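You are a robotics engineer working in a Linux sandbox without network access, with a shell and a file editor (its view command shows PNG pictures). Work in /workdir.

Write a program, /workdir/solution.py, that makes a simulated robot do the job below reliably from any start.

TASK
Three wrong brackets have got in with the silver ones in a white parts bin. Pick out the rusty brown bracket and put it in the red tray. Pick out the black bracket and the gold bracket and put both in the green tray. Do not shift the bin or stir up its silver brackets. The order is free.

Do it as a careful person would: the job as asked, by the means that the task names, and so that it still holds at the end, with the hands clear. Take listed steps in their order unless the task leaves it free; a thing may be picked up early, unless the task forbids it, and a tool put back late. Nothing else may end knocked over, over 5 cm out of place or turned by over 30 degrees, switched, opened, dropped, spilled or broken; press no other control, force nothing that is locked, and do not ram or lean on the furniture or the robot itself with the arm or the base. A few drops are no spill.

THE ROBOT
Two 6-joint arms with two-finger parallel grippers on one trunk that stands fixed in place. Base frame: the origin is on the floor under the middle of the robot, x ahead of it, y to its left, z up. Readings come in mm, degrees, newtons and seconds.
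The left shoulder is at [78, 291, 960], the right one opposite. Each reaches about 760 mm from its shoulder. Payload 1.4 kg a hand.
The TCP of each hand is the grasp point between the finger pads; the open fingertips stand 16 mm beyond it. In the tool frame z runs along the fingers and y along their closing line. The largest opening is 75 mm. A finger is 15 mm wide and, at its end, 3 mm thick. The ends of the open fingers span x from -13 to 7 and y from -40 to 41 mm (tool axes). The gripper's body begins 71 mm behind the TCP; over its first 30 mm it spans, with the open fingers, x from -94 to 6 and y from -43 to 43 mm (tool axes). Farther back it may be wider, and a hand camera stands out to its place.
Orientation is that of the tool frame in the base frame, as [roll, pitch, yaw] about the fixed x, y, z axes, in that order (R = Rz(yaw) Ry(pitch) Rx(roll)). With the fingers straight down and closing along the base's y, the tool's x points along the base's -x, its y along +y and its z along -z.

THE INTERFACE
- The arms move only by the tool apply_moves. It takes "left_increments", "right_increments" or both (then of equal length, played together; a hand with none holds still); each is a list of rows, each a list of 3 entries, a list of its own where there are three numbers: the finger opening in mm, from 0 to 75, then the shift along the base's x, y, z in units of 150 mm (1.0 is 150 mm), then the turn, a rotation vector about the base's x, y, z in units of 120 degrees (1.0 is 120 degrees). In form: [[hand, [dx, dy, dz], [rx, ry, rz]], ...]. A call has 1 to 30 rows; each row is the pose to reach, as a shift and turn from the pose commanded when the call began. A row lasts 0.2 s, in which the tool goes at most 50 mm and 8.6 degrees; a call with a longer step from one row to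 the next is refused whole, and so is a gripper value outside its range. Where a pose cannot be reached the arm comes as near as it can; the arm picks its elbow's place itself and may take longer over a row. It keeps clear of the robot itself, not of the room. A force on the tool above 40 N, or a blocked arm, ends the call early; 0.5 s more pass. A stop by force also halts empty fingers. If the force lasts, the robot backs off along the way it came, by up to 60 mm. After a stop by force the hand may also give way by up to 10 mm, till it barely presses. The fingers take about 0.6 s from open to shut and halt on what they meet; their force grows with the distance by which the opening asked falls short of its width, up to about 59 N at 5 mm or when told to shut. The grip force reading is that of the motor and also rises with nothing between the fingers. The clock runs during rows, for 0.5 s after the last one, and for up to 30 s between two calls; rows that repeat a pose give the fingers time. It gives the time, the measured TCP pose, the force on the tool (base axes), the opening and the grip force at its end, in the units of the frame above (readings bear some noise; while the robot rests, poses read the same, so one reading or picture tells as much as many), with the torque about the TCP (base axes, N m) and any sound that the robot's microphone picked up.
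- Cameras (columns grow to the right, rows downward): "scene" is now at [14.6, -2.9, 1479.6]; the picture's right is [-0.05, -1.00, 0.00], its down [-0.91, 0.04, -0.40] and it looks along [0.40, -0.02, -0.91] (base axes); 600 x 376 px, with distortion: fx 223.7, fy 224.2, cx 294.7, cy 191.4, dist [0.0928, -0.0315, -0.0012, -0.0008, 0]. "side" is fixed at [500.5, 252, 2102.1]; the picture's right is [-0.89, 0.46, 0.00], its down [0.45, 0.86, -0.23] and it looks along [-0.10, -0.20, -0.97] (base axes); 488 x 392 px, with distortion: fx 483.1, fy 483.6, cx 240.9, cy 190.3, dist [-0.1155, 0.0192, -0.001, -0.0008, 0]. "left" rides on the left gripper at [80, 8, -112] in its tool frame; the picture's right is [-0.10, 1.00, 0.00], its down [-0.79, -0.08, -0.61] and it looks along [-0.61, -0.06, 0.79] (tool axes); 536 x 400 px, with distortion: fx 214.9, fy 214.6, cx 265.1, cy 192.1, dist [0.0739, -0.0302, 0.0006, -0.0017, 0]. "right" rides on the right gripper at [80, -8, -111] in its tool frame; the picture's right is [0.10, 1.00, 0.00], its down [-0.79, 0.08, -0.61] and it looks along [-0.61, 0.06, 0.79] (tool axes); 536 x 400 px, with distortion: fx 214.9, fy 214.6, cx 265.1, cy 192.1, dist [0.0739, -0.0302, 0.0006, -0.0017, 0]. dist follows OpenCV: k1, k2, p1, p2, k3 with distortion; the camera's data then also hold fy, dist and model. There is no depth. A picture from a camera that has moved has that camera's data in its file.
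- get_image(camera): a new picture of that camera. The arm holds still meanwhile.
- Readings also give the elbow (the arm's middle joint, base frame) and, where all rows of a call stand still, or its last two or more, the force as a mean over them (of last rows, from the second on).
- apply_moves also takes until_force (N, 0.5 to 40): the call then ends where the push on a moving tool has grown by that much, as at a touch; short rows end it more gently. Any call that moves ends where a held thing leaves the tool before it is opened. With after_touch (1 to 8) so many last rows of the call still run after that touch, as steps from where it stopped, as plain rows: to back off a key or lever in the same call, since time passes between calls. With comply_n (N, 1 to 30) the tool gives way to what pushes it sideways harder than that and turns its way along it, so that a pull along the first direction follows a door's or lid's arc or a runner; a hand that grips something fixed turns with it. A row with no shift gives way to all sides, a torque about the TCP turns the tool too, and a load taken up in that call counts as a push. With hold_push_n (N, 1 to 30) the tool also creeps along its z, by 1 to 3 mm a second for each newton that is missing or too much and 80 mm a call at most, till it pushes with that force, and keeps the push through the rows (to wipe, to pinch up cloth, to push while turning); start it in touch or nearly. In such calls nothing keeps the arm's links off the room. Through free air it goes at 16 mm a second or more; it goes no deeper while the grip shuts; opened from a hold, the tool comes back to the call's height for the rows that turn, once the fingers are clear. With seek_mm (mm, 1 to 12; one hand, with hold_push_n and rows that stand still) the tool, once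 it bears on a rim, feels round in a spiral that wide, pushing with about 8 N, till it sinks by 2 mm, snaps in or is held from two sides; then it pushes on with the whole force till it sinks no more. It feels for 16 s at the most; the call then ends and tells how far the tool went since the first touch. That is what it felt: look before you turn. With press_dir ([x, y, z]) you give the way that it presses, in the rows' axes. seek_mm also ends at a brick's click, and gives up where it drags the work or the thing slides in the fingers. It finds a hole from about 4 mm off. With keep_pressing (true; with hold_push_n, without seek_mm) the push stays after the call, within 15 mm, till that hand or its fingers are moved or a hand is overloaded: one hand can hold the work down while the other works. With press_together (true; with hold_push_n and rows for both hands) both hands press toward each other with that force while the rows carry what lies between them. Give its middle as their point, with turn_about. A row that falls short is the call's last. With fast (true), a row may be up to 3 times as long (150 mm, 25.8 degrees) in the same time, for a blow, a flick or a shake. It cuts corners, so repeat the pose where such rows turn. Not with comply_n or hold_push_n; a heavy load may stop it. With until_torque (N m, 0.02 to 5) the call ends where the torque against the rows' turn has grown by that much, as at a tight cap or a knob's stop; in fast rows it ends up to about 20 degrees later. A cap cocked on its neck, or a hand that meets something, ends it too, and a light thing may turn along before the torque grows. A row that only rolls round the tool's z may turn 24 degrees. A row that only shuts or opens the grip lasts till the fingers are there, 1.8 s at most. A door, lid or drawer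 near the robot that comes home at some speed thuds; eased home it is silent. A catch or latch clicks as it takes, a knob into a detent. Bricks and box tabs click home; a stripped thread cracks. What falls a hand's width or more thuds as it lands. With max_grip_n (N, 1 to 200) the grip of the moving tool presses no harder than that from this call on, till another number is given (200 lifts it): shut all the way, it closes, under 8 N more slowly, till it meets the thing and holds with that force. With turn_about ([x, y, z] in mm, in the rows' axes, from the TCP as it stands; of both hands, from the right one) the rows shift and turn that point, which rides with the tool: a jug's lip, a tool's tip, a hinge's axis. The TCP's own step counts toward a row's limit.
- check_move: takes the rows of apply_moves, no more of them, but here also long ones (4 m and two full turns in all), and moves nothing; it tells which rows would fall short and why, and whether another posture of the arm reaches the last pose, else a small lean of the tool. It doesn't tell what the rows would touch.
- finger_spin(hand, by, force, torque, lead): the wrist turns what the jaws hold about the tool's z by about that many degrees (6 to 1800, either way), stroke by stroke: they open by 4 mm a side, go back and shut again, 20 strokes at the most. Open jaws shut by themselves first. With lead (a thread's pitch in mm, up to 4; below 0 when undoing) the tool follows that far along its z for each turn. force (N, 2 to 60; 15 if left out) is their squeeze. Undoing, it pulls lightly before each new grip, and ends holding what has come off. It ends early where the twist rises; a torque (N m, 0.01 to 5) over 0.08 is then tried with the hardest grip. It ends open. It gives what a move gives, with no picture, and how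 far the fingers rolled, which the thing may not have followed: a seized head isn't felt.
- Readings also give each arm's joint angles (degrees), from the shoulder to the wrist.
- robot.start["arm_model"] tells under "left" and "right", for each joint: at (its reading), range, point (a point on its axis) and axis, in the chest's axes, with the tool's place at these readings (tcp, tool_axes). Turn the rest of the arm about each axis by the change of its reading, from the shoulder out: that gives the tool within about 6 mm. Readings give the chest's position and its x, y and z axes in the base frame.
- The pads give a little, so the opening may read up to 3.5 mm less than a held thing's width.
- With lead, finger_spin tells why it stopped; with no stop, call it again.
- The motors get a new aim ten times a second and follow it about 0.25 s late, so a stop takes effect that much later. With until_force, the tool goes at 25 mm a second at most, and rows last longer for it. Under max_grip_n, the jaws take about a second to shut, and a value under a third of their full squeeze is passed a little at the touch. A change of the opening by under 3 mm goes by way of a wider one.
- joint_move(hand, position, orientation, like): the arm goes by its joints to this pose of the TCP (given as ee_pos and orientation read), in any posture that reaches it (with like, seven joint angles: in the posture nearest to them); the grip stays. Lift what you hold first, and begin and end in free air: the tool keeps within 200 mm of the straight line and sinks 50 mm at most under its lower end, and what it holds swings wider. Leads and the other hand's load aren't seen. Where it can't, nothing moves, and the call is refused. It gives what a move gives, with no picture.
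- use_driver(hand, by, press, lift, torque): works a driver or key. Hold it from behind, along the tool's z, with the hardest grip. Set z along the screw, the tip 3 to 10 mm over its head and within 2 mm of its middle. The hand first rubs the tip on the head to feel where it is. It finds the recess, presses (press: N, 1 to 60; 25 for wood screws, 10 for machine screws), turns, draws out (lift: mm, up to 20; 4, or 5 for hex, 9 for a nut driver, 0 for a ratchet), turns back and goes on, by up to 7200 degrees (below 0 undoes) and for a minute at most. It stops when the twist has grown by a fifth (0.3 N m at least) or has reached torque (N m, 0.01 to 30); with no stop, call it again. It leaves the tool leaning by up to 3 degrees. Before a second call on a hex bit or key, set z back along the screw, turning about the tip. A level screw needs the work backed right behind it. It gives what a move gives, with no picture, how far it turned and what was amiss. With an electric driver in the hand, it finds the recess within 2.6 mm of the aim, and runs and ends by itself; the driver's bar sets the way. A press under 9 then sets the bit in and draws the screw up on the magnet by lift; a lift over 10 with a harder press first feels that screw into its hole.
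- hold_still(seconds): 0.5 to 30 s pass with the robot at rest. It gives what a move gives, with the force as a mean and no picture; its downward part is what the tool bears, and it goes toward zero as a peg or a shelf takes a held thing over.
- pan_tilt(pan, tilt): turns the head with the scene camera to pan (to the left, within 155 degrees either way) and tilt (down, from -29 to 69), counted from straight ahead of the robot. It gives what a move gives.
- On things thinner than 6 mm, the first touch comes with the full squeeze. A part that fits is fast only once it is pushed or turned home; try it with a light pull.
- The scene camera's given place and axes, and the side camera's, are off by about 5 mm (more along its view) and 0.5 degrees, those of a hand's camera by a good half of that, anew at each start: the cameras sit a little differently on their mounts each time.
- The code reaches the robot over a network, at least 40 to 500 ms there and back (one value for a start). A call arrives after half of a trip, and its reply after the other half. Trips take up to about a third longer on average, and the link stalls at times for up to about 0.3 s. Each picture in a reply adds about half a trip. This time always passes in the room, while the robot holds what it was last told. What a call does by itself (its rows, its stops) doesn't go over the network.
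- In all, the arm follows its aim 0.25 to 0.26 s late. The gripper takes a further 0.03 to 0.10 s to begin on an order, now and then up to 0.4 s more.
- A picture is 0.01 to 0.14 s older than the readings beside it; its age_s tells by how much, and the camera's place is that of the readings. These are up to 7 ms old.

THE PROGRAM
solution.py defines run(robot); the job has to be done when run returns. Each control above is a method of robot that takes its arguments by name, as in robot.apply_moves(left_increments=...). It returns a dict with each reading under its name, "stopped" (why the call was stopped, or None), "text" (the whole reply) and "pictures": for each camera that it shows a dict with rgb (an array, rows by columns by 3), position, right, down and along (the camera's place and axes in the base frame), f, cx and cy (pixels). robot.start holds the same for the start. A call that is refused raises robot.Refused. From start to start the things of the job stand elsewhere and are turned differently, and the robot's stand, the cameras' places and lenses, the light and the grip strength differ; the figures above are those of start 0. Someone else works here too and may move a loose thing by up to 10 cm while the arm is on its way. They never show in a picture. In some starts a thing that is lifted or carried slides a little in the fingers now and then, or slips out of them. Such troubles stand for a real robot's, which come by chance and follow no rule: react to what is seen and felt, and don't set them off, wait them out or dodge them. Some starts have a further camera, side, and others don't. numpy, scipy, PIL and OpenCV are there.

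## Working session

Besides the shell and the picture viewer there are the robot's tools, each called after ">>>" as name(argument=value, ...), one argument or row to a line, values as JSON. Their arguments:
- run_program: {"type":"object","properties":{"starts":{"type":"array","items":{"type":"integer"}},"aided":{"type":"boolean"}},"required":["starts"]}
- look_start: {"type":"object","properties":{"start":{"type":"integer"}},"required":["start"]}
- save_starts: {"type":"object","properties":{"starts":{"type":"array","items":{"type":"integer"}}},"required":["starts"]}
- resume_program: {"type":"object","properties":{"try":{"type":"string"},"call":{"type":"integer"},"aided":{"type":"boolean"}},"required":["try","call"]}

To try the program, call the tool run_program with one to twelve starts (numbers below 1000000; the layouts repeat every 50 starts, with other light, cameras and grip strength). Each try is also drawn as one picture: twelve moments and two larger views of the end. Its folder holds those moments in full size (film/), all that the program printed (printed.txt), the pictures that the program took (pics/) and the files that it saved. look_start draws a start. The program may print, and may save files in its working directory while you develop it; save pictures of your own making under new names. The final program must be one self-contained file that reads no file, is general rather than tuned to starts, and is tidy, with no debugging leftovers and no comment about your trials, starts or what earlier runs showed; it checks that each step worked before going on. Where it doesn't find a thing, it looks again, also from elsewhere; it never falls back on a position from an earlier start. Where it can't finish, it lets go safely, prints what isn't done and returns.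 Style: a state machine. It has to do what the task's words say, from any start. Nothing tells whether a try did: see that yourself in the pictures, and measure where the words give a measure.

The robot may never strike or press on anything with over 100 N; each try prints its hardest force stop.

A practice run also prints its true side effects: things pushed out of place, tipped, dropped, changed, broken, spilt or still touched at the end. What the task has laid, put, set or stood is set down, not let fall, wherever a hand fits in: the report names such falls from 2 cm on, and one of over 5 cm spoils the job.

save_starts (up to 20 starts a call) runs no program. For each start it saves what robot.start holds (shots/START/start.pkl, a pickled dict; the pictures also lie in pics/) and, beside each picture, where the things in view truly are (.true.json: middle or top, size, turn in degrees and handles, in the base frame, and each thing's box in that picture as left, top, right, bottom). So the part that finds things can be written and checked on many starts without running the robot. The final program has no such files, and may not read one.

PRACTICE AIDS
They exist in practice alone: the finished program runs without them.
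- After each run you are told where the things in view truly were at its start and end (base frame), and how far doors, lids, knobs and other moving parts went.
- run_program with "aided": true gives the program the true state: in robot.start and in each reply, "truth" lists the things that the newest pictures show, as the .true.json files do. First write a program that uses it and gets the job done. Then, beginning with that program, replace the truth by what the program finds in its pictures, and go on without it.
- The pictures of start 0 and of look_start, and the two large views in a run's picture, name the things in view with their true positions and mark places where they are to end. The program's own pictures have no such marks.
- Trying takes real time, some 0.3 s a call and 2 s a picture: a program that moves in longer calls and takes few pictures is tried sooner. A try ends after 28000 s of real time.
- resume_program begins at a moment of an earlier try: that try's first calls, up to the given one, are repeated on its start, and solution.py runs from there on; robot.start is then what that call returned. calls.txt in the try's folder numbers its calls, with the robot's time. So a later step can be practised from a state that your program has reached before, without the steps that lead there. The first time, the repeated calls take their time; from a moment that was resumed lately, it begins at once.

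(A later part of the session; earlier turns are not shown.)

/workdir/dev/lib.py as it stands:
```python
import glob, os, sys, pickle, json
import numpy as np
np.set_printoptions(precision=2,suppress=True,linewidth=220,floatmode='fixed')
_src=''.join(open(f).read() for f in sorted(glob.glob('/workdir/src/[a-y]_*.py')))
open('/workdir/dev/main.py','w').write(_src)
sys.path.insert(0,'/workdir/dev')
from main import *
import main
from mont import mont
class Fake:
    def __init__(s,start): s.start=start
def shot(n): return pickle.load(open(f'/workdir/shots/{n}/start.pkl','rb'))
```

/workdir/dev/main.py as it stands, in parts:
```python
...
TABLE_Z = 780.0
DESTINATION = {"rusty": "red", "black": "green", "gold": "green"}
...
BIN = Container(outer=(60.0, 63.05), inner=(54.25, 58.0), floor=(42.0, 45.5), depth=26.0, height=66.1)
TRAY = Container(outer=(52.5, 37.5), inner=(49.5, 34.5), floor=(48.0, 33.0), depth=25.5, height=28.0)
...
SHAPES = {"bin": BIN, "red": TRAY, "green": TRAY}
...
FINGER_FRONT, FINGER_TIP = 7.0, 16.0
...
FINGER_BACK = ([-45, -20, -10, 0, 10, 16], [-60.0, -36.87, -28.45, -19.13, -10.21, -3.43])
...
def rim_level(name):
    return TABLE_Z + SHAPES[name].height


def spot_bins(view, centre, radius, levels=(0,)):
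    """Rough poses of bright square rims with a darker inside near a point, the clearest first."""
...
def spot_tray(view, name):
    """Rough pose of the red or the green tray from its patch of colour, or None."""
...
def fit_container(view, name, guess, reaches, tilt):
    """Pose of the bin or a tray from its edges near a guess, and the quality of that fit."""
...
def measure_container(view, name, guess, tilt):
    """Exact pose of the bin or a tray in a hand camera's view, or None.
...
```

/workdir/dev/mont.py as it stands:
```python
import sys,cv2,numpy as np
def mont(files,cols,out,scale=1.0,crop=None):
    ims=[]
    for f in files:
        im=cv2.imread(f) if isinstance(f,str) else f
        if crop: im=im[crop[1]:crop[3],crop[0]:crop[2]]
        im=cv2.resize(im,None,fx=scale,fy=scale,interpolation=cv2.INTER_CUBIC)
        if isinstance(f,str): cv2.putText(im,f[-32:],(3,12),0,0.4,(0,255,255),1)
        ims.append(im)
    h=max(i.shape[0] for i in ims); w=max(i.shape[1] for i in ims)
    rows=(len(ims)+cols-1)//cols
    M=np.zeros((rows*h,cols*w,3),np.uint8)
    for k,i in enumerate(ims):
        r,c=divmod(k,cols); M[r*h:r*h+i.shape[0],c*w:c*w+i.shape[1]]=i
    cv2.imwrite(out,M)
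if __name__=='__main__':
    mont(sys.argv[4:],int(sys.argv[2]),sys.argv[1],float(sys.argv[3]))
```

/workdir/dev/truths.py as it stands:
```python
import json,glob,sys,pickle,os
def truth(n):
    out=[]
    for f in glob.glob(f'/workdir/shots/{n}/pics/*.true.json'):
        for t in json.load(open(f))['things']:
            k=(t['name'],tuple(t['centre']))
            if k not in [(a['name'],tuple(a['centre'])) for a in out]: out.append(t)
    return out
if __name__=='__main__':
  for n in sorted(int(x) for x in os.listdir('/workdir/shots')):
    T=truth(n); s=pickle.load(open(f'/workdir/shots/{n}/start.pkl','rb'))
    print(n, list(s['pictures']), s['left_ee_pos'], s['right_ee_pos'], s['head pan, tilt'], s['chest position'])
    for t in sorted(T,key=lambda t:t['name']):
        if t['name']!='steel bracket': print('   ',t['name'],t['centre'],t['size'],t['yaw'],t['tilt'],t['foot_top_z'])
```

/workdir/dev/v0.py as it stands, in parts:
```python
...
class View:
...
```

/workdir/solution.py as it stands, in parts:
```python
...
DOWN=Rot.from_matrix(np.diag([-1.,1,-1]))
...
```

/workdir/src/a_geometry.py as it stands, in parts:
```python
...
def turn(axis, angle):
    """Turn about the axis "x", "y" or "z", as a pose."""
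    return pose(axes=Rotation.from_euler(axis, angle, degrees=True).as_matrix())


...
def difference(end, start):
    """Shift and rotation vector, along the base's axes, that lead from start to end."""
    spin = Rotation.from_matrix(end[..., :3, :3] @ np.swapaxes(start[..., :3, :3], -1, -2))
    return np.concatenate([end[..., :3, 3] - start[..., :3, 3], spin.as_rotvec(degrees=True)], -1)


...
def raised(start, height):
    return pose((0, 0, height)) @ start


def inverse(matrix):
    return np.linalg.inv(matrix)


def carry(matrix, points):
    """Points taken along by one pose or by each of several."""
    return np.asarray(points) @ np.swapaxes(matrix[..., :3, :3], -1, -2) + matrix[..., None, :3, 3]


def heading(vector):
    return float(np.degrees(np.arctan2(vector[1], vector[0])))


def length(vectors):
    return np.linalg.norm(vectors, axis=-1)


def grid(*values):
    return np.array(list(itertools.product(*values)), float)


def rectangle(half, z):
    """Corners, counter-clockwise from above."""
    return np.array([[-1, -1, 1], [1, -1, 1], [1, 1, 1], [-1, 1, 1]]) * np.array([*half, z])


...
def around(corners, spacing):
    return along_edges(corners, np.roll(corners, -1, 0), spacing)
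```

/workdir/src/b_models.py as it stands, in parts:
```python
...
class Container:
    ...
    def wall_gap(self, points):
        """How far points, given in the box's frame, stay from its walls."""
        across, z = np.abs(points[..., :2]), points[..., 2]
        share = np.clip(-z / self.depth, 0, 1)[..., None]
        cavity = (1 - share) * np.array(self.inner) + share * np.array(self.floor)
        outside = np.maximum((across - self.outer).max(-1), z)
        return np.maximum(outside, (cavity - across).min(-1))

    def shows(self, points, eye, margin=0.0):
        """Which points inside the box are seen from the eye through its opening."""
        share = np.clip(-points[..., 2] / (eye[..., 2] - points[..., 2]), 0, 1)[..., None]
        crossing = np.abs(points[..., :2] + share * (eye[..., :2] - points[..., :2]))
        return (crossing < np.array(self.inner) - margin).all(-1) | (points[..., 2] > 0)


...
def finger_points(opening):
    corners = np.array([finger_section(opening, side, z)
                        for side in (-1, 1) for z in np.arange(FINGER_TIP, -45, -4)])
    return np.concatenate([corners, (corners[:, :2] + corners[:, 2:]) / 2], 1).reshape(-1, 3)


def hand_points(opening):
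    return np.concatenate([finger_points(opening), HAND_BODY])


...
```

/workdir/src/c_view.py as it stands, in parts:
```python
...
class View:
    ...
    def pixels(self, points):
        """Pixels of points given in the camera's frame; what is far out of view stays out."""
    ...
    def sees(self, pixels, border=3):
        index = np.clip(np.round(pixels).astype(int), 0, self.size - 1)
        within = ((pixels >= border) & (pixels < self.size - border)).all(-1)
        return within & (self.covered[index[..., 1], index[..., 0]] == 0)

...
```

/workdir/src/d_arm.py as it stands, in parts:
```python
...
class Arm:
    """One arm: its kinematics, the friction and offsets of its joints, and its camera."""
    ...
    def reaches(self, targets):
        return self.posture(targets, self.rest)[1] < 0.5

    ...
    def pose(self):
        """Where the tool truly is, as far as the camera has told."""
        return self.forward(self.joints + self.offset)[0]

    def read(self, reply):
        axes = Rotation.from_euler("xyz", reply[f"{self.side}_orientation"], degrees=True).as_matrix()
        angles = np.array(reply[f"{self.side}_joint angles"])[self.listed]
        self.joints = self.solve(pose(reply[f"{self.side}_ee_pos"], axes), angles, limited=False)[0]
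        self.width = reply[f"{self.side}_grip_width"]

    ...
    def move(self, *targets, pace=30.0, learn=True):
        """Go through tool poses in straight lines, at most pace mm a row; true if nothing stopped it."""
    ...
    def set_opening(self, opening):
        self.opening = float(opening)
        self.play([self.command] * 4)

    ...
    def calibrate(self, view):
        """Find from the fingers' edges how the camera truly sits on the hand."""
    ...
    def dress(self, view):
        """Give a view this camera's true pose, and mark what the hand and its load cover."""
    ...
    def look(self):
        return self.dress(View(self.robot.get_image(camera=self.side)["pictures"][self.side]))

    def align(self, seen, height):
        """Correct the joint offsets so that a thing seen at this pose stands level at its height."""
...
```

```bash
cd /workdir/src && cat > f_bracket.py <<'EOF'
# ------------------------------------------------------------------------ finding the brackets

# A Z bracket about its middle: foot, web and raised tab, with x along it and y across it.
BRACKET_WIDTH = 14.0
BRACKET = np.array([grid((-17, 0.75), (-7, 7), (-4.5, -3)), grid((-0.75, 0.75), (-7, 7), (-4.5, 4.5)),
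                    grid((-0.75, 17), (-7, 7), (3, 4.5))])


def find_bracket(view, colour, name, frame):
    return None


EOF
cat > g_plan.py <<'EOF'
# ------------------------------------------------------------------------------------ planning

CLEAR_Z = TABLE_Z + BIN.height + 24     # hands travel and look from above this level
HOVER = 11.0                            # last stop above a grip, with the fingertips over the bracket


def lowest(tools, points):
    return carry(tools, points)[..., 2].min(-1)


def wall_gaps(tools, points, places):
    """How near the points of each tool pose come to a wall of the bin or a tray."""
    gaps = [SHAPES[name].wall_gap(carry(inverse(frame) @ tools, points)).min(-1) for name, frame in places.items()]
    return np.min(gaps + [np.full(len(tools), 50.0)], 0)


def plan_look(arm, points, distances, within=None, earlier=(), yaw=None):
    """A tool pose from which the hand camera shows these points best, or None.

    Within names a container and its pose, whose walls may hide the points. Earlier camera places
    are shunned, so that a second look is a different one.
    """
    middle = points.mean(0)
    bearing = arm.bearing(middle)
    tools = []
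    for lean, spin in grid(range(-10, 41, 10), range(-75, 76, 15)):
        camera = turn("z", bearing) @ turn("y", -lean) @ turn("z", spin) @ DOWN @ arm.mount
        for distance, above in grid(distances, np.radians((16, 23, 30))):
            aside = pose((0, distance * np.sin(above), -distance * np.cos(above)))
            tools.append(pose(middle, camera[:3, :3]) @ aside @ inverse(arm.mount))
    tools = np.array(tools)
    tools = tools[lowest(tools, arm.extent()) > CLEAR_Z]
    tools = tools[arm.reaches(tools)] if len(tools) else tools
    if not len(tools):
        return None
    cameras = tools @ arm.mount
    eyes = cameras[:, :3, 3]
    lens = arm.dress(arm.lens)
    shown = lens.sees(lens.pixels(carry(inverse(cameras), points)), border=15)
    if within is not None:
        shape, to_local = within[0], inverse(within[1])
        shown &= shape.shows(carry(to_local, points), carry(to_local, eyes)[:, None])
    rays = eyes - middle
    merit = shown.mean(1) + 0.3 * rays[:, 2] / length(rays) - length(rays) / 1000
    forward = -tools[:, :2, 0] + tools[:, :2, 2]
    merit -= np.abs((np.degrees(np.arctan2(forward[:, 1], forward[:, 0]))
                     - (bearing if yaw is None else yaw) + 180) % 360 - 180) / 500
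    for eye in earlier:
        merit -= 0.5 * np.clip(1 - length(eyes - eye) / 90, 0, 1)
    return tools[merit.argmax()]


@dataclass
class Grip:
    """How to take a bracket: the tool's pose in the bracket's frame, and the fingers' opening."""
    relative: np.ndarray
    opening: float
    merit: float


def plan_grip(arm, bracket, places, others=()):
    """The best grip across a bracket's web that this arm reaches and that clears the walls, or None."""
    upright = abs(bracket[2, 2]) > abs(bracket[2, 1])
    across = bracket[:3, 1 if upright else 2]
    bottom = lowest(bracket, BRACKET.reshape(-1, 3))
    best = None
    for opening in (23.0, 19.0):
        fingers, tools, costs = finger_points(opening), [], []
        for flip, tilt, roll in grid((-90, 90), range(-10, 46, 5), (0, -10, 10, -20, 20)):
            facing = turn("z", heading(across) + flip)
            tool = facing @ turn("x", roll) @ turn("y", -tilt) @ DOWN
            tip = carry(tool, [[FINGER_FRONT if tilt >= 0 else FINGER_BACK[1][-1], 0, FINGER_TIP]])[0]
            for ahead in (-3, -6, 1):
                spot = bracket[:3, 3] + ahead * facing[:3, 0] - tip
                tools.append(pose((*spot[:2], bottom + 1.8 - lowest(tool, fingers)), tool[:3, :3]))
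                costs.append(abs(tilt - 20) / 10 + abs(roll) / 3 + abs(ahead + 3) / 3 + (23 - opening) / 4)
        tools = np.array(tools)
        gaps = wall_gaps(tools, hand_points(opening), places)
        for other in others:
            distances = length(carry(tools, fingers[fingers[:, 2] > 2])[:, :, None] - other)
            gaps = np.minimum(gaps, distances.min((1, 2)) + 1)
        merits = 2 * np.minimum(gaps, 3) - costs
        merits[(gaps < 0) | ~arm.reaches(tools) | ~arm.reaches(raised(tools, 35))] = -np.inf
        if merits.max() > (-np.inf if best is None else best.merit):
            best = Grip(inverse(bracket) @ tools[merits.argmax()], opening, merits.max())
    return best


def plan_release(arm, grip, bracket, name, places, spots):
    """Tool pose, in the tray's frame, that sets the held bracket down at one of these spots, or None.

    The bracket's pose is the one it was picked up in: it is set down as nearly so as the arm can.
    """
    tray, load = places[name], inverse(grip.relative)
    held = pose(axes=(bracket @ grip.relative)[:3, :3])
    held = turn("z", -heading(held[:3, 1]) + 90) @ held
    points = np.concatenate([hand_points(grip.opening), carry(load, BRACKET.reshape(-1, 3))])
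    tools, costs = [], []
    for spot in carry(tray, spots):
        bearing = arm.bearing(spot)
        for yaw, lean in grid(range(-60, 61, 15), range(-20, 31, 5)):
            tool = turn("z", bearing + yaw) @ turn("y", -lean) @ held
            position = spot - (tool @ load)[:3, 3]
            tools.append(pose((*position[:2], spot[2] + 1.0 - lowest(tool, points)), tool[:3, :3]))
            costs.append(abs(yaw) / 30 + abs(lean) / 3)
    tools = np.array(tools)
    gaps = wall_gaps(tools, points, places)
    merits = np.minimum(gaps, 9) - costs
    merits[(gaps < 2) | ~arm.reaches(tools) | ~arm.reaches(raised(tools, 30))] = -np.inf
    return inverse(tray) @ tools[merits.argmax()] if merits.max() > -np.inf else None


EOF
cat > h_job.py <<'EOF'
# ------------------------------------------------------------------------------------- the job

class Job:
    """The state machine: each state is a method that returns the next one, or None at the end."""

    def __init__(self, robot):
        self.robot = robot
        self.arms = [Arm(robot, side) for side in ("left", "right")]
        self.arm = None                     # the arm at work; the other one is parked
        self.places = {}                    # poses of the bin and the trays
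        self.brackets = {}                  # where each bracket was last seen: container and pose in it
        self.sorted, self.attempts = set(), dict.fromkeys(DESTINATION, 0)
        self.colour = self.grip = None      # the bracket being worked on
        self.front = robot.start["head pan, tilt"][0]

    def run(self):
        state = self.survey
        while state is not None:
            state = state()

    # States

    def survey(self):
        """Find the bin and both trays."""
        for arm in self.arms:
            self.park(arm)
        centre = carry(turn("z", self.front), [[450, 0, TABLE_Z]])[0]
        view = self.head_view(centre)
        for name in ("red", "green"):
            tray = spot_tray(view, name)
            if tray is not None:
                self.places[name] = tray
        for rough in spot_bins(view, centre, 350):
            self.places["bin"] = rough
            return self.choose
        return self.finish

    def choose(self):
        """Take on the next bracket, with the arm that is best placed for its tray."""
        waiting = [colour for colour in DESTINATION if colour not in self.sorted and self.attempts[colour] < 3]
        if not waiting:
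            return self.finish
        self.colour = waiting[0]
        self.attempts[self.colour] += 1
        ends = [self.places[name][:2, 3] for name in ("bin", DESTINATION[self.colour]) if name in self.places]
        self.use(min(self.arms, key=lambda arm: (length(np.array(ends) - arm.points[0, :2]) ** 6).sum()))
        return self.inspect

    def inspect(self):
        """Look into the bin for the bracket."""
        self.arm.set_opening(23)
        if not self.arm.aligned:
            self.look_into("bin", (260, 300))
        view = self.look_into("bin")
        if view is None:
            return self.choose
        for colour in DESTINATION:
            bracket = find_bracket(view, colour, "bin", self.places["bin"])
            if bracket is not None and colour not in self.sorted:
                self.brackets[colour] = ("bin", inverse(self.places["bin"]) @ bracket)
        return self.pick if self.colour in self.brackets else self.choose

    def pick(self):
        """Lower the fingers round the bracket, close them and lift it."""
        arm, (name, relative) = self.arm, self.brackets[self.colour]
        self.grip = plan_grip(arm, self.places[name] @ relative, self.places)
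        if self.grip is None:
            return self.choose
        goal = relative @ self.grip.relative
        arm.set_opening(self.grip.opening)
        self.travel(raised(self.places[name] @ goal, 33))
        self.measure(arm.look(), name)
        if not (self.steer(name, goal, HOVER, 0.9) and self.steer(name, goal, 0, 1.5)):
            self.rise()
            return self.choose
        arm.set_opening(0)
        arm.load = inverse(self.grip.relative)
        print("closed", arm.width)
        self.rise()
        print("lifted", arm.width)
        return self.deliver if arm.width > 4 else self.drop

    def drop(self):
        self.arm.load = None
        print("dropped", self.colour)
        self.rise()
        self.arm.set_opening(23)
        self.arm.look()
        self.look_into("bin")
        self.look_into(DESTINATION[self.colour])
        self.attempts[self.colour] = 9
        return self.choose

    def deliver(self):
        """Carry the bracket to its tray and set it down there."""
        arm, name = self.arm, DESTINATION[self.colour]
        if self.look_into(name) is None or arm.width < 4:
            return self.drop
        along = {"rusty": 0, "black": -19, "gold": 19}[self.colour]
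        source, relative = self.brackets[self.colour]
        goal = plan_release(arm, self.grip, self.places[source] @ relative, name, self.places,
                            [[along, 0, -TRAY.depth]])
        self.travel(raised(self.places[name] @ goal, 36))
        self.steer(name, goal, 36, 3)
        if arm.width < 4:
            return self.drop
        arm.move(self.places[name] @ goal, pace=8, learn=False)
        self.measure(arm.look(), name)
        print("set", difference(arm.pose, self.places[name] @ goal), arm.width)
        arm.set_opening(self.grip.opening)
        arm.load = None
        self.rise()
        self.look_into(name)
        self.sorted.add(self.colour)
        return self.choose

    def finish(self):
        self.use(None)
        self.head_view(self.places["bin"][:3, 3])
        for colour in DESTINATION:
            if colour not in self.sorted:
                print(f"Not done: the {colour} bracket is not in the {DESTINATION[colour]} tray.")

    # Moves

    def use(self, arm):
        if self.arm is not None and self.arm is not arm:
            self.rise()
            self.park(self.arm)
        self.arm = arm

    def park(self, arm):
        """Fold an arm back, high and to its own side of the work."""
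        work = carry(turn("z", self.front), [[450, 0, 0]])[0]
        bearing = arm.bearing(work) + (50 if arm.side == "left" else -50)
        arm.move(pose((*arm.points[0, :2], TABLE_Z + 240)) @ turn("z", bearing) @ pose((220, 0, 0)) @ DOWN)

    def rise(self):
        """Lift the hand straight up to the travel level."""
        missing = CLEAR_Z - lowest(self.arm.pose, self.arm.extent())
        return missing < 2 or self.arm.move(raised(self.arm.pose, missing), pace=15)

    def travel(self, target):
        """Go to a pose by way of the travel level."""
        above = raised(target, max(CLEAR_Z - lowest(target, self.arm.extent()), 0))
        return self.rise() and self.arm.move(above, target)

    def steer(self, name, goal, height, tolerance):
        """Bring the tool to a height over a goal in a container, checking by camera."""
        for _ in range(4):
            self.arm.move(raised(self.places[name] @ goal, height), pace=8)
            if not self.measure(self.arm.look(), name):
                return False
            error = difference(self.arm.pose, raised(self.places[name] @ goal, height))
            print("steer", name, height, error)
            if abs(error[:3] @ self.arm.pose[:3, 1]) < tolerance and length(error[:3]) < tolerance + 0.7:
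                return True
        return False

    # Looks

    def head_view(self, point):
        """A picture from the head, turned toward a point."""
        head = self.robot.start["pictures"]["scene"]["position"]
        tilt = np.degrees(np.arctan2(head[2] - point[2], length(point[:2])))
        self.robot.pan_tilt(pan=heading(point), tilt=float(np.clip(tilt, 30, 68)))
        return View(self.robot.get_image(camera="scene")["pictures"]["scene"])

    def measure(self, view, name):
        """Update a container's place, and the arm's offsets, from a hand camera's view."""
        arm = self.arm
        frame = measure_container(view, name, self.places.get(name), 1.0 if arm.aligned else 5.0)
        if frame is None:
            return False
        self.places[name] = arm.align(frame, rim_level(name))
        arm.dress(view)
        return True

    def look_into(self, name, distances=(130, 150, 175, 200), earlier=()):
        """Take the hand camera over a container and measure it; gives the view, or None."""
        shape, frame = SHAPES[name], self.places[name]
        floor = grid(np.linspace(-1, 1, 7), np.linspace(-1, 1, 7), (1,)) * (*shape.floor, 4 - shape.depth)
        points = carry(frame, np.concatenate([floor, around(rectangle(shape.outer, 0.1), 12)[0]]))
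        yaw = self.arm.bearing(frame[:3, 3])
        if name == "bin":
            yaw += (heading(frame[:3, 0]) - self.front + 45) % 90 - 45 + self.front - yaw
        target = plan_look(self.arm, points, distances, (shape, frame), earlier, yaw)
        if target is None or not self.travel(target):
            return None
        view = self.arm.look()
        if self.arm.load is None and len(self.arm.finger_views) < 3:
            self.arm.calibrate(view)
            self.arm.dress(view)
        return view if self.measure(view, name) else None


def run(robot):
    Job(robot).run()
EOF
python - <<'EOF'
s=open('/workdir/src/d_arm.py').read()
s=s.replace('''    def read(self, reply):''','''    def extent(self):
        """Points of the hand and of what it holds, in the tool frame."""
        if self.load is None:
            return hand_points(self.width)
        return np.concatenate([hand_points(self.width), carry(self.load, BRACKET.reshape(-1, 3))])

    def read(self, reply):''')
open('/workdir/src/d_arm.py','w').write(s)
EOF
cat > z_dev.py <<'EOF'


# ================================================================= development harness
import pickle, traceback, time
np.set_printoptions(precision=2, suppress=True, linewidth=200, floatmode="fixed")
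LOG, TRUTH = [], {}


class Proxy:
    def __init__(self, robot):
        self.robot, self.start, self.Refused = robot, robot.start, robot.Refused
        LOG.append(dict(call="start", r=self.start)); self.note(self.start)

    def note(self, r):
        for t in r.get("truth") or []:
            if t["name"] != "steel bracket" and t["centre"][0] < 900: TRUTH[t["name"]] = t

    def __getattr__(self, name):
        def call(**kw):
            r = getattr(self.robot, name)(**kw)
            LOG.append(dict(call=name, kw=kw, r=r)); self.note(r)
            if r.get("stopped") or any("reach" in k for k in r): print("  !!", len(LOG) - 1, name, r.get("stopped"), [(k, r[k]) for k in r if "reach" in k], r["text"][:300])
            return r
        return call


def _wrap_state(name):
    f = getattr(Job, name)
    def g(self):
        clock = [e["r"]["clock"] for e in LOG if "clock" in e["r"]][-1]
        print(f"[{len(LOG)} t={clock}] {name} {self.colour} {self.arm and self.arm.side}")
        return f(self)
    setattr(Job, name, g)


for _n in ("survey", "choose", "inspect", "pick", "drop", "deliver", "confirm", "search", "review", "finish"):
    if hasattr(Job, _n): _wrap_state(_n)

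_measure = Job.measure
def _m(self, view, name):
    before = self.places.get(name)
    ok = _measure(self, view, name)
    LOG[-1].setdefault("seen", []).append(dict(name=name, ok=ok, side=self.arm.side, view_pose=view.pose.copy(), frame=self.places.get(name), covered=np.packbits(view.covered),
        mount=self.arm.mount, tool=self.arm.pose, offset=self.arm.offset.copy(), width=self.arm.width, colour=self.colour, load=self.arm.load, truth=dict(TRUTH)))
    if ok and before is not None:
        q = fit_container(view, name, self.places[name], (2,), 1)[1]
        print(f"    {len(LOG)-1} {name} q={q:.2f} moved", difference(self.places[name], before)[[0, 1, 5]], "offset", self.arm.offset)
    elif not ok: print(f"    {len(LOG)-1} {name} NOT MEASURED")
    return ok
Job.measure = _m

if STUB:
    def find_bracket(view, colour, name, frame):
        b = TRUTH["white parts bin"]; t = TRUTH[{"rusty": "rusty bracket", "black": "black bracket", "gold": "yellow zinc bracket"}[colour]]
        B = pose((*b["centre"][:2], 846)) @ turn("z", b["yaw"] + 90)
        if B[:3, 0] @ frame[:3, 0] < -0.7: B = B @ turn("z", 180)
        if B[:3, 0] @ frame[:3, 0] < 0.7: print("bin axes differ from truth"); B = B @ turn("z", 90 * np.sign(B[:3, 1] @ frame[:3, 0]))
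        rel = inverse(B) @ pose((*t["centre"][:2], 824.5)) @ turn("z", t["yaw"])
        return frame @ rel if length(rel[:2, 3]) < 70 else None


def run(robot):
    try:
        job = Job(Proxy(robot)); job.run()
        print("lags", [(a.lag[1], a.lag[-1]) for a in job.arms])
    except Exception:
        print(traceback.format_exc())
    pickle.dump(LOG, open("log.pkl", "wb"))
EOF
cat > /workdir/build.sh <<'EOF'
#!/bin/bash
# build.sh stub|dev|final
cd /workdir
cat src/[a-y]_*.py > solution.py
if [ "$1" = stub ]; then echo "STUB = True" >> solution.py; cat src/z_dev.py >> solution.py; fi
if [ "$1" = dev ]; then echo "STUB = False" >> solution.py; cat src/z_dev.py >> solution.py; fi
python -c "import ast;ast.parse(open('solution.py').read())" && wc -l solution.py
EOF
chmod +x /workdir/build.sh; cd /workdir; ./build.sh stub
cat > dev/t6.py <<'EOF'
from lib import *
from truths import truth
import time
for n in (0,5,8,10,15,17,28,39,44,37,14,24):
    s=shot(n); T={t['name']:t for t in truth(n) if t['centre'][0]<900}
    job=Job(Fake(s))
    b=T['white parts bin']; job.places={'bin':pose((*b['centre'][:2],846))@turn('z',b['yaw']+90)}
    for name,tn in (('red','reject tray'),('green','pass tray')): job.places[name]=pose((*T[tn]['centre'][:2],808))@turn('z',T[tn]['yaw'])
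    for colour,tn in (('rusty','rusty bracket'),('black','black bracket'),('gold','yellow zinc bracket')):
        job.sorted=set(DESTINATION)-{colour}; job.use=lambda a:setattr(job,'arm',a); job.choose(); arm=job.arm
        B=pose((*T[tn]['centre'][:2],824.5))@turn('z',T[tn]['yaw'])
        t=time.time(); g=plan_grip(arm,B,job.places); t=time.time()-t
        def ang(tool): return Rotation.from_matrix(tool[:3,:3]@DOWN[:3,:3]).as_euler('ZYX',degrees=True).round()
        if g is None: print(n,colour,arm.side,'no grip'); continue
        name=DESTINATION[colour]
        r=plan_release(arm,g,B,name,job.places,[[{"rusty": 0, "black": -19, "gold": 19}[colour],0,-TRAY.depth]])
        print(n,colour,arm.side,round(t,1),g.opening,round(g.merit,1),ang(B@g.relative),(B@g.relative)[:3,3],None if r is None else (ang(job.places[name]@r),(job.places[name]@r)[:3,3]))
        if colour!='gold':
          arm.width=23
          for nm,d in (('bin',(260,300)),('bin',(130,150,175,200)),(name,(130,150,175,200))):
            job.travel=lambda tg: print('      look',nm,ang(tg),tg[:3,3],'eye',carry(inverse(job.places[nm]),[(tg@arm.mount)[:3,3]])[0])
            job.look_into(nm,d)
EOF
cd dev; python t6.py
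```

```text
990 solution.py
0 rusty right 0.8 23.0 6.0 [  0.00 -20.00   0.00] [424.11  47.00 839.23] (array([ 12.00, -20.00,   0.00]), array([ 426.15, -223.39,  802.73]))
      look bin [ -7.00 -14.00  14.00] [425.43 -13.26 971.01] eye [-130.93  -52.78  206.54]
      look bin [-6.00 -7.00  7.00] [457.79  12.02 888.58] eye [-86.52 -17.61 139.30]
      look red [57.00 -7.00 -7.00] [ 438.50 -180.32  888.56] eye [-49.95 -24.76 178.77]
0 black left 0.5 23.0 6.0 [  0.00 -20.00   0.00] [424.11  20.00 839.23] (array([ 20.00, -20.00,  -0.00]), array([400.12, 240.78, 802.73]))
      look bin [ 11.00 -14.00 -14.00] [424.51  50.43 968.27] eye [-133.38   43.44  207.11]
      look bin [10.00 -7.00 -7.00] [445.32  29.44 907.16] eye [-99.43  13.00 161.25]
      look green [ -7.00 -10.00   0.00] [427.39 248.66 888.47] eye [ 42.66  43.54 177.19]
0 gold left 0.5 23.0 6.0 [  0.00 -20.00   0.00] [424.11  -7.00 839.23] (array([-35.00, -20.00,  -0.00]), array([378.55, 273.65, 802.73]))
5 rusty right 0.5 23.0 5.0 [  0.00 -30.00   0.00] [521.06  47.00 839.16] (array([ 28.00, -30.00,  -0.00]), array([ 443.63, -215.29,  802.66]))
      look bin [-43.00  -5.00  19.00] [ 501.33  -17.18 1002.60] eye [-142.72   -8.69  251.93]
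      look bin [ -1.00 -26.00  16.00] [541.94  -1.36 918.67] eye [-125.68  -57.18  132.89]
      look red [-18.00  -9.00   5.00] [ 484.59 -228.73  888.79] eye [ 52.18 -27.79 177.76]
5 black left 0.6 23.0 6.0 [  0.00 -20.00   0.00] [524.11  20.00 839.23] (array([-26.00, -25.00,   0.00]), array([623.60, 186.31, 803.97]))
      look bin [ 32.00 -10.00 -17.00] [ 503.46   54.23 1001.46] eye [-153.08   15.74  245.72]
      look bin [ 17.00 -14.00 -14.00] [537.34  35.40 904.52] eye [-125.18   17.17  143.24]
      look green [-12.00 -40.00  -0.00] [630.14 172.24 896.06] eye [-137.32  -55.09  121.27]
5 gold left 0.5 23.0 5.5 [  0.00 -25.00   0.00] [522.58  -7.00 839.26] (array([-28.00, -35.00,   0.00]), array([652.32, 165.88, 804.83]))
8 rusty right 0.5 23.0 5.0 [  0.00 -30.00   0.00] [521.06  47.00 839.16] (array([-19.00, -30.00,   0.00]), array([ 469.32, -215.42,  802.66]))
      look bin [-43.00  -5.00  19.00] [520.93 -16.12 968.44] eye [-123.80   -6.08  216.75]
      look bin [ -1.00 -26.00  16.00] [542.27  -1.22 919.86] eye [-126.42  -56.42  132.54]
      look red [-22.00 -26.00  16.00] [ 477.05 -240.27  895.42] eye [  57.88 -106.04  146.10]
8 black left 0.5 23.0 6.0 [  0.00 -20.00   0.00] [524.11  20.00 839.23] (array([-38.00, -20.00,  -0.00]), array([483.17, 244.96, 802.73]))
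      look bin [ 32.00 -10.00 -17.00] [ 500.13   57.39 1003.79] eye [-152.05   18.29  246.17]
      look bin [  4.00 -26.00 -16.00] [541.82  43.74 919.87] eye [-128.03   50.59  133.28]
      look green [  9.00 -10.00  -3.00] [509.56 265.99 890.88] eye [ 44.70  39.21 177.66]
8 gold left 0.5 23.0 5.5 [  0.00 -25.00   0.00] [522.58  -7.00 839.26] (array([-34.00, -25.00,   0.00]), array([454.51, 272.12, 802.76]))
10 rusty right 0.6 23.0 5.0 [  0.00 -30.00   0.00] [521.06  47.00 839.16] (array([  9.00, -30.00,   0.00]), array([ 461.13, -232.81,  802.66]))
      look bin [-43.00  -5.00  19.00] [518.75 -17.00 971.65] eye [-123.83   -8.56  216.66]
      look bin [ -1.00 -26.00  16.00] [539.79  -2.70 922.48] eye [-125.25  -57.84  133.00]
      look red [  9.00 -30.00  -0.00] [ 465.57 -228.36  900.55] eye [ 25.20 118.91 145.52]
10 black left 0.6 23.0 6.0 [  0.00 -20.00   0.00] [524.11  20.00 839.23] (array([ -3.00, -20.00,   0.00]), array([553.10, 271.45, 802.73]))
      look bin [ 32.00 -10.00 -17.00] [504.00  52.75 999.85] eye [-152.04   16.10  246.32]
      look bin [  2.00 -17.00 -10.00] [537.30  31.79 903.10] eye [-124.81   36.09  140.25]
      look green [-21.00 -29.00   8.00] [538.83 252.42 892.53] eye [120.23 -11.66 146.10]
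10 gold left 0.6 23.0 5.5 [  0.00 -25.00   0.00] [522.58  -7.00 839.26] (array([ -3.00, -25.00,   0.00]), array([513.60, 272.87, 802.76]))
15 rusty left 0.7 23.0 6.0 [  0.00 -20.00   0.00] [474.11  97.00 839.23] (array([-44.00, -20.00,   0.00]), array([451.63, -72.69, 802.73]))
      look bin [  4.00 -17.00 -10.00] [468.36  92.91 973.32] eye [-137.95   41.66  204.61]
      look bin [ 3.00 -9.00 -5.00] [504.85  74.41 890.50] eye [-88.18  16.20 138.49]
      look red [-26.00 -29.00  -8.00] [458.19 -66.70 898.45] eye [ -34.41 -116.38  145.67]
15 black left 0.6 23.0 6.0 [  0.00 -20.00   0.00] [474.11  70.00 839.23] (array([-20.00, -20.00,  -0.00]), array([554.11, 253.05, 802.73]))
      look bin [  4.00 -17.00 -10.00] [468.36  92.91 973.32] eye [-137.95   41.66  204.61]
      look bin [ 3.00 -9.00 -5.00] [504.85  74.41 890.50] eye [-88.18  16.20 138.49]
      look green [-21.00 -29.00   8.00] [558.62 252.52 897.27] eye [-29.92 116.82 146.26]
15 gold left 0.6 23.0 6.0 [  0.00 -20.00   0.00] [474.11  43.00 839.23] (array([-16.00, -20.00,   0.00]), array([568.30, 288.15, 802.73]))
17 rusty right 0.6 23.0 6.0 [  0.00 -20.00   0.00] [474.11  -3.00 839.23] (array([  7.00, -20.00,   0.00]), array([ 432.12, -252.24,  802.73]))
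      look bin [-15.00 -14.00  14.00] [474.16 -59.68 968.23] eye [-136.95  -35.02  206.41]
      look bin [ -0.00 -17.00  10.00] [506.14 -43.64 919.51] eye [-104.90  -40.16  153.68]
      look red [  7.00 -10.00   0.00] [ 472.50 -243.72  888.59] eye [-48.63  37.53 177.03]
17 black left 0.6 23.0 6.0 [  0.00 -20.00   0.00] [474.11 -30.00 839.23] (array([-21.00, -20.00,  -0.00]), array([502.27, 134.56, 802.73]))
      look bin [ 10.00 -14.00 -14.00] [477.11   0.39 972.80] eye [-132.48   46.27  207.08]
      look bin [ -5.00 -17.00 -10.00] [502.23 -22.18 890.45] eye [-105.04   44.89  120.77]
      look green [-21.00 -20.00   0.00] [535.27 106.90 897.87] eye [-84.94 -38.12 163.71]
17 gold left 0.6 23.0 5.5 [  0.00 -25.00   0.00] [472.58 -57.00 839.26] (array([-22.00, -25.00,   0.00]), array([526.80, 107.41, 802.76]))
28 rusty left 0.6 23.0 6.0 [ 45.00 -20.00  -0.00] [266.66 332.66 839.23] (array([-31.00, -20.00,  -0.00]), array([407.37,  93.97, 802.73]))
      look bin [52.00  0.00  0.00] [315.81 345.29 977.30] eye [-66.15  -3.14 239.62]
      look bin [38.00  9.00  5.00] [325.16 339.61 908.95] eye [-45.94  -4.08 182.81]
      look red [15.00 -7.00 -7.00] [451.26 110.54 890.76] eye [ 46.68  33.17 178.33]
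28 black left 0.5 23.0 6.0 [ 45.00 -20.00  -0.00] [285.66 313.66 839.23] (array([ 72.00, -20.00,   0.00]), array([144.32, 551.98, 802.73]))
      look bin [52.00  0.00  0.00] [315.81 345.29 977.30] eye [-66.15  -3.14 239.62]
      look bin [38.00  9.00  5.00] [325.16 339.61 908.95] eye [-45.94  -4.08 182.81]
      look green [118.00  -7.00  -7.00] [109.45 574.27 890.76] eye [ 50.41  27.16 178.33]
28 gold left 0.4 23.0 6.0 [ 45.00 -20.00  -0.00] [304.66 294.66 839.23] (array([ 73.00, -20.00,  -0.00]), array([126.53, 518.41, 802.73]))
39 rusty right 0.4 23.0 6.0 [-45.00 -20.00   0.00] [ 333.66 -266.66  839.23] (array([-53.00, -20.00,   0.00]), array([ 207.86, -497.48,  802.73]))
      look bin [-46.00   0.00   0.00] [ 340.72 -310.72  978.80] eye [-64.86  -6.24 239.90]
      look bin [-46.00   0.00   0.00] [ 341.61 -311.19  889.91] eye [-63.90  -5.95 151.01]
      look red [-68.00 -10.00   3.00] [ 222.79 -529.75  893.09] eye [-45.51  39.16 177.48]
39 black right 0.4 23.0 6.0 [-45.00 -20.00   0.00] [ 313.66 -285.66  839.23] (array([ 28.00, -20.00,   0.00]), array([ 420.21, -108.51,  802.73]))
      look bin [-46.00   0.00   0.00] [ 340.72 -310.72  978.80] eye [-64.86  -6.24 239.90]
      look bin [-46.00   0.00   0.00] [ 341.61 -311.19  889.91] eye [-63.90  -5.95 151.01]
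      look green [ 30.00 -10.00   0.00] [454.97 -68.71 893.13] eye [-48.99  34.79 177.46]
39 gold right 0.4 23.0 6.0 [-45.00 -20.00   0.00] [ 294.66 -304.66  839.23] (array([ 61.00, -20.00,   0.00]), array([435.20, -74.04, 802.73]))
44 rusty right 0.6 23.0 6.0 [  0.00 -20.00   0.00] [374.11  97.00 839.23] (array([ 28.00, -20.00,  -0.00]), array([ 310.32, -167.88,  802.73]))
      look bin [-14.00 -10.00  17.00] [383.37  29.73 970.73] eye [-121.54  -55.24  211.31]
      look bin [ 2.00 -7.00  7.00] [411.63  64.07 889.03] eye [-82.05 -30.20 139.80]
      look red [ 28.00 -10.00  -0.00] [ 345.28 -145.14  891.94] eye [ 48.87 -34.98 177.46]
44 black left 0.6 23.0 6.0 [  0.00 -20.00   0.00] [374.11  70.00 839.23] (array([-30.00, -20.00,   0.00]), array([449.94, 195.46, 802.73]))
      look bin [11.00 -7.00 -7.00] [397.09  83.26 971.46] eye [-101.16   17.28  227.09]
      look bin [-4.00  0.00  0.00] [408.50  66.99 905.42] eye [-72.96  12.00 174.03]
      look green [-12.00 -20.00   0.00] [480.58 199.96 892.27] eye [-14.99  91.69 163.81]
44 gold left 0.6 23.0 6.0 [  0.00 -20.00   0.00] [374.11  43.00 839.23] (array([-10.00, -20.00,   0.00]), array([464.56, 229.81, 802.73]))
37 rusty right 0.6 23.0 6.0 [  0.00 -20.00   0.00] [374.11  47.00 839.23] (array([ 37.00, -20.00,   0.00]), array([ 303.48, -117.14,  802.73]))
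      look bin [-17.00  -5.00   9.00] [400.28   1.15 972.72] eye [-96.11 -17.37 229.16]
      look bin [-2.00 -7.00  7.00] [400.59  13.28 907.55] eye [-96.53 -26.97 161.27]
      look red [ 54.00 -29.00  -8.00] [294.71 -96.87 895.09] eye [ 48.19 111.01 145.93]
37 black left 0.6 23.0 6.0 [  0.00 -20.00   0.00] [374.11  20.00 839.23] (array([  9.00, -20.00,   0.00]), array([366.68, 269.19, 802.73]))
      look bin [ 6.00 -7.00 -7.00] [395.99  36.66 974.21] eye [-99.31  26.28 227.05]
      look bin [ 6.00 -7.00 -7.00] [396.95  29.62 908.45] eye [-98.35  19.23 161.28]
      look green [-19.00 -10.00   3.00] [419.04 258.98 889.27] eye [-44.72  40.30 177.43]
37 gold left 0.6 23.0 6.0 [  0.00 -20.00   0.00] [374.11  -7.00 839.23] (array([ 28.00, -20.00,  -0.00]), array([399.78, 287.61, 802.73]))
14 rusty right 0.5 23.0 6.0 [  0.00 -20.00   0.00] [424.11  -3.00 839.23] (array([  8.00, -20.00,   0.00]), array([ 456.13, -242.27,  802.73]))
      look bin [-12.00 -14.00  14.00] [426.03 -58.06 968.96] eye [-134.67  -42.19  206.57]
      look bin [-11.00  -7.00   7.00] [447.43 -37.11 907.39] eye [-100.09  -12.12  160.93]
      look red [  8.00 -20.00   0.00] [ 478.97 -232.71  893.91] eye [-16.54  91.94 163.55]
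14 black left 0.5 23.0 6.0 [  0.00 -20.00   0.00] [424.11 -30.00 839.23] (array([-20.00, -20.00,   0.00]), array([547.32, 126.59, 802.73]))
      look bin [ 21.00 -10.00 -17.00] [428.07   6.08 971.30] eye [-128.28   38.40  211.07]
      look bin [ 5.00 -7.00 -7.00] [460.38 -24.17 889.40] eye [-85.86  18.99 139.50]
      look green [-20.00 -30.00   0.00] [564.22 107.02 899.66] eye [-114.19  -44.04  144.89]
14 gold left 0.5 23.0 6.0 [  0.00 -20.00   0.00] [424.11 -57.00 839.23] (array([-36.00, -20.00,   0.00]), array([575.37, 101.16, 802.73]))
24 rusty right 0.5 23.0 6.0 [  0.00 -20.00   0.00] [424.11  47.00 839.23] (array([ 11.00, -20.00,   0.00]), array([ 564.14, -203.36,  802.73]))
      look bin [ -7.00 -14.00  14.00] [429.35 -10.50 968.77] eye [-130.08  -52.91  207.02]
      look bin [-6.00 -7.00  7.00] [448.74  11.95 907.12] eye [-98.22 -20.22 161.24]
      look red [ 11.00 -30.00   0.00] [ 570.25 -196.42  896.25] eye [-115.45  -40.11  145.02]
24 black left 0.5 23.0 6.0 [  0.00 -20.00   0.00] [424.11  20.00 839.23] (array([  8.00, -20.00,   0.00]), array([358.98, 260.07, 802.73]))
      look bin [ 11.00 -14.00 -14.00] [424.93  53.40 965.26] eye [-133.47   46.12  206.51]
      look bin [10.00 -7.00 -7.00] [445.38  32.05 904.51] eye [-99.54  15.09 161.01]
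      look green [ -8.00 -20.00   0.00] [362.96 254.18 891.34] eye [ 88.36 -28.84 163.79]
24 gold left 0.5 23.0 6.0 [  0.00 -20.00   0.00] [424.11  -7.00 839.23] (array([-10.00, -20.00,   0.00]), array([321.27, 256.00, 802.73]))
```

>>> run_program(
  starts=[0],
  aided=true,
)

```text
start 0: the program ran to its end; ended at 171 s after 126 calls; force stops 0; side effects: none; picture: runs/007_start0/film.png
truly, at the start (base frame, mm): black bracket middle [426.0, 20.0, 824.0], turned 0.0 degrees; pass tray middle [391.0, 257.0, 794.0], turned 125.0 degrees; yellow zinc bracket middle [426.0, -7.0, 824.0], turned 0.0 degrees; rusty bracket middle [426.0, 47.0, 824.0], turned 0.0 degrees; reject tray middle [428.0, -223.0, 794.0], turned 8.0 degrees; steel bracket middle [474.0, -19.0, 826.0], turned -13.0 degrees; steel bracket middle [473.0, -2.0, 829.0], turned 153.0 degrees; steel bracket middle [472.0, 1.0, 829.0], turned 153.0 degrees; steel bracket middle [474.0, 57.0, 824.0], turned -179.0 degrees; white parts bin middle [450.0, 20.0, 813.0], turned -90.0 degrees; steel bracket middle [475.0, 12.0, 827.0], turned 165.0 degrees; steel bracket middle [478.0, 41.0, 824.0], turned 177.0 degrees; steel bracket middle [492.0, 3.0, 831.0], turned 85.0 degrees; steel bracket middle [485.0, 26.0, 826.0], turned -93.0 degrees; steel bracket middle [621.0, 274.0, 784.0], turned -26.0 degrees; steel bracket middle [621.0, 340.0, 783.0], turned 8.0 degrees
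truly, at the end (base frame, mm): black bracket middle [405.0, 239.0, 789.0], turned 21.0 degrees; pass tray middle [393.0, 251.0, 794.0], turned 125.0 degrees; yellow zinc bracket middle [383.0, 264.0, 789.0], turned -35.0 degrees; rusty bracket middle [428.0, -225.0, 788.0], turned 10.0 degrees; reject tray middle [428.0, -223.0, 794.0], turned 8.0 degrees; steel bracket middle [474.0, 57.0, 824.0], turned -179.0 degrees; steel bracket middle [478.0, 41.0, 824.0], turned 177.0 degrees; steel bracket middle [621.0, 340.0, 783.0], turned 8.0 degrees; steel bracket middle [621.0, 274.0, 784.0], turned -26.0 degrees; white parts bin middle [450.0, 20.0, 813.0], turned -90.0 degrees; steel bracket middle [485.0, 26.0, 826.0], turned -93.0 degrees; steel bracket middle [467.0, 11.0, 824.0], turned 118.0 degrees; steel bracket middle [475.0, 12.0, 827.0], turned 165.0 degrees; steel bracket middle [472.0, 0.0, 829.0], turned 153.0 degrees; steel bracket middle [473.0, -2.0, 829.0], turned 153.0 degrees; steel bracket middle [492.0, 3.0, 831.0], turned 86.0 degrees
truly, parts that move: lamp button slides from 0 (shut) to 2 (open) mm: -0 at the start, -0 to -0 on the way, -0 at the end
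r bin 11.0 [ 1.17 -0.05  3.87 -0.15 -0.26  0.10]
    82 bin q=0.85 moved [-0.06 -0.67 -0.06] offset [ 0.00  0.18  0.16  3.66  1.83 -0.37]
steer bin 11.0 [ 1.59 -0.61  1.63 -0.35 -0.45  0.07]
[84 t=116.8] choose gold left
[84 t=116.8] inspect gold left
    86 bin q=0.87 moved [1.48 0.46 0.20] offset [ 0.00  0.05  0.07  3.36  1.88 -0.38]
[87 t=120.2] pick gold left
    89 bin q=0.81 moved [-0.56 -0.84 -0.09] offset [ 0.00  0.16  0.14  3.43  1.73 -0.34]
    91 bin q=0.84 moved [-1.27  0.73 -0.24] offset [ 0.00  0.20  0.17  3.72  1.81 -0.43]
steer bin 11.0 [-0.48  0.95 -1.38  0.26  0.80  0.50]
    93 bin q=0.81 moved [-0.33 -0.36  0.02] offset [ 0.00  0.30  0.23  3.70  1.76 -0.39]
steer bin 11.0 [-1.07  2.27 -5.41  0.21  0.45  0.24]
    95 bin q=0.85 moved [0.32 0.25 0.08] offset [ 0.00  0.29  0.22  3.61  1.82 -0.39]
steer bin 11.0 [ 0.60  0.19  2.45  0.11 -0.17  0.12]
    97 bin q=0.82 moved [-0.25  0.13 -0.20] offset [ 0.00  0.19  0.17  3.81  1.84 -0.46]
steer bin 11.0 [-0.10 -1.04 -0.54 -0.11  0.07 -0.02]
[99 t=131.6] choose gold left
[99 t=131.6] inspect gold left
    101 bin q=0.87 moved [2.17 0.41 0.33] offset [ 0.00  0.06  0.08  3.39  1.84 -0.46]
[102 t=134.9] pick gold left
    104 bin q=0.83 moved [-1.07 -0.09 -0.29] offset [ 0.00  0.13  0.13  3.69  1.79 -0.51]
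    106 bin q=0.81 moved [-0.31 -0.72  0.01] offset [ 0.00  0.15  0.14  3.64  1.77 -0.49]
steer bin 11.0 [0.29 0.77 0.69 0.15 0.23 0.15]
    108 bin q=0.79 moved [-0.91 -0.42 -0.07] offset [ 0.00  0.17  0.16  3.79  1.70 -0.50]
steer bin 0 [-0.26  1.13 -0.24  0.44  0.21  0.15]
closed 13.4
lifted 13.3
[111 t=146.1] deliver gold left
    112 green q=0.79 moved [ 7.43  2.42 -0.20] offset [ 0.00 -0.11 -0.10  3.27  1.03 -0.25]
    115 green q=0.73 moved [ 5.27 -6.14 -0.52] offset [ 0.00 -0.04 -0.05  2.20  0.31 -0.26]
steer green 36 [ 1.60  4.13  0.57 -0.80 -1.37  0.24]
    117 green q=0.76 moved [-1.07 -1.65 -0.02] offset [ 0.00 -0.11 -0.10  2.38  0.05 -0.13]
steer green 36 [-0.56  1.44  0.78 -0.32  0.22  0.07]
    119 green q=0.63 moved [11.69  8.86 -1.01] offset [ 0.00  0.30  0.12 -0.87  2.60 -1.57]
set [-1.68 -1.77  0.18  2.64 -2.70  0.36] 13.3
    123 green q=0.96 moved [-13.16  -1.61   0.48] offset [ 0.00 -0.26 -0.18  2.75  1.31 -1.31]
[124 t=167.0] choose gold left
[124 t=167.0] finish gold left
lags [(array([0.11, 0.60, 0.29, 0.31, 0.18, 0.40]), array([-0.06, -0.39, -0.48, -0.18, -0.22, -0.07])), (array([0.20, 0.60, 0.50, 0.01, 0.32, 0.48]), array([-0.25, -0.65, -0.33, -0.31, -0.13, -0.21]))]
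```

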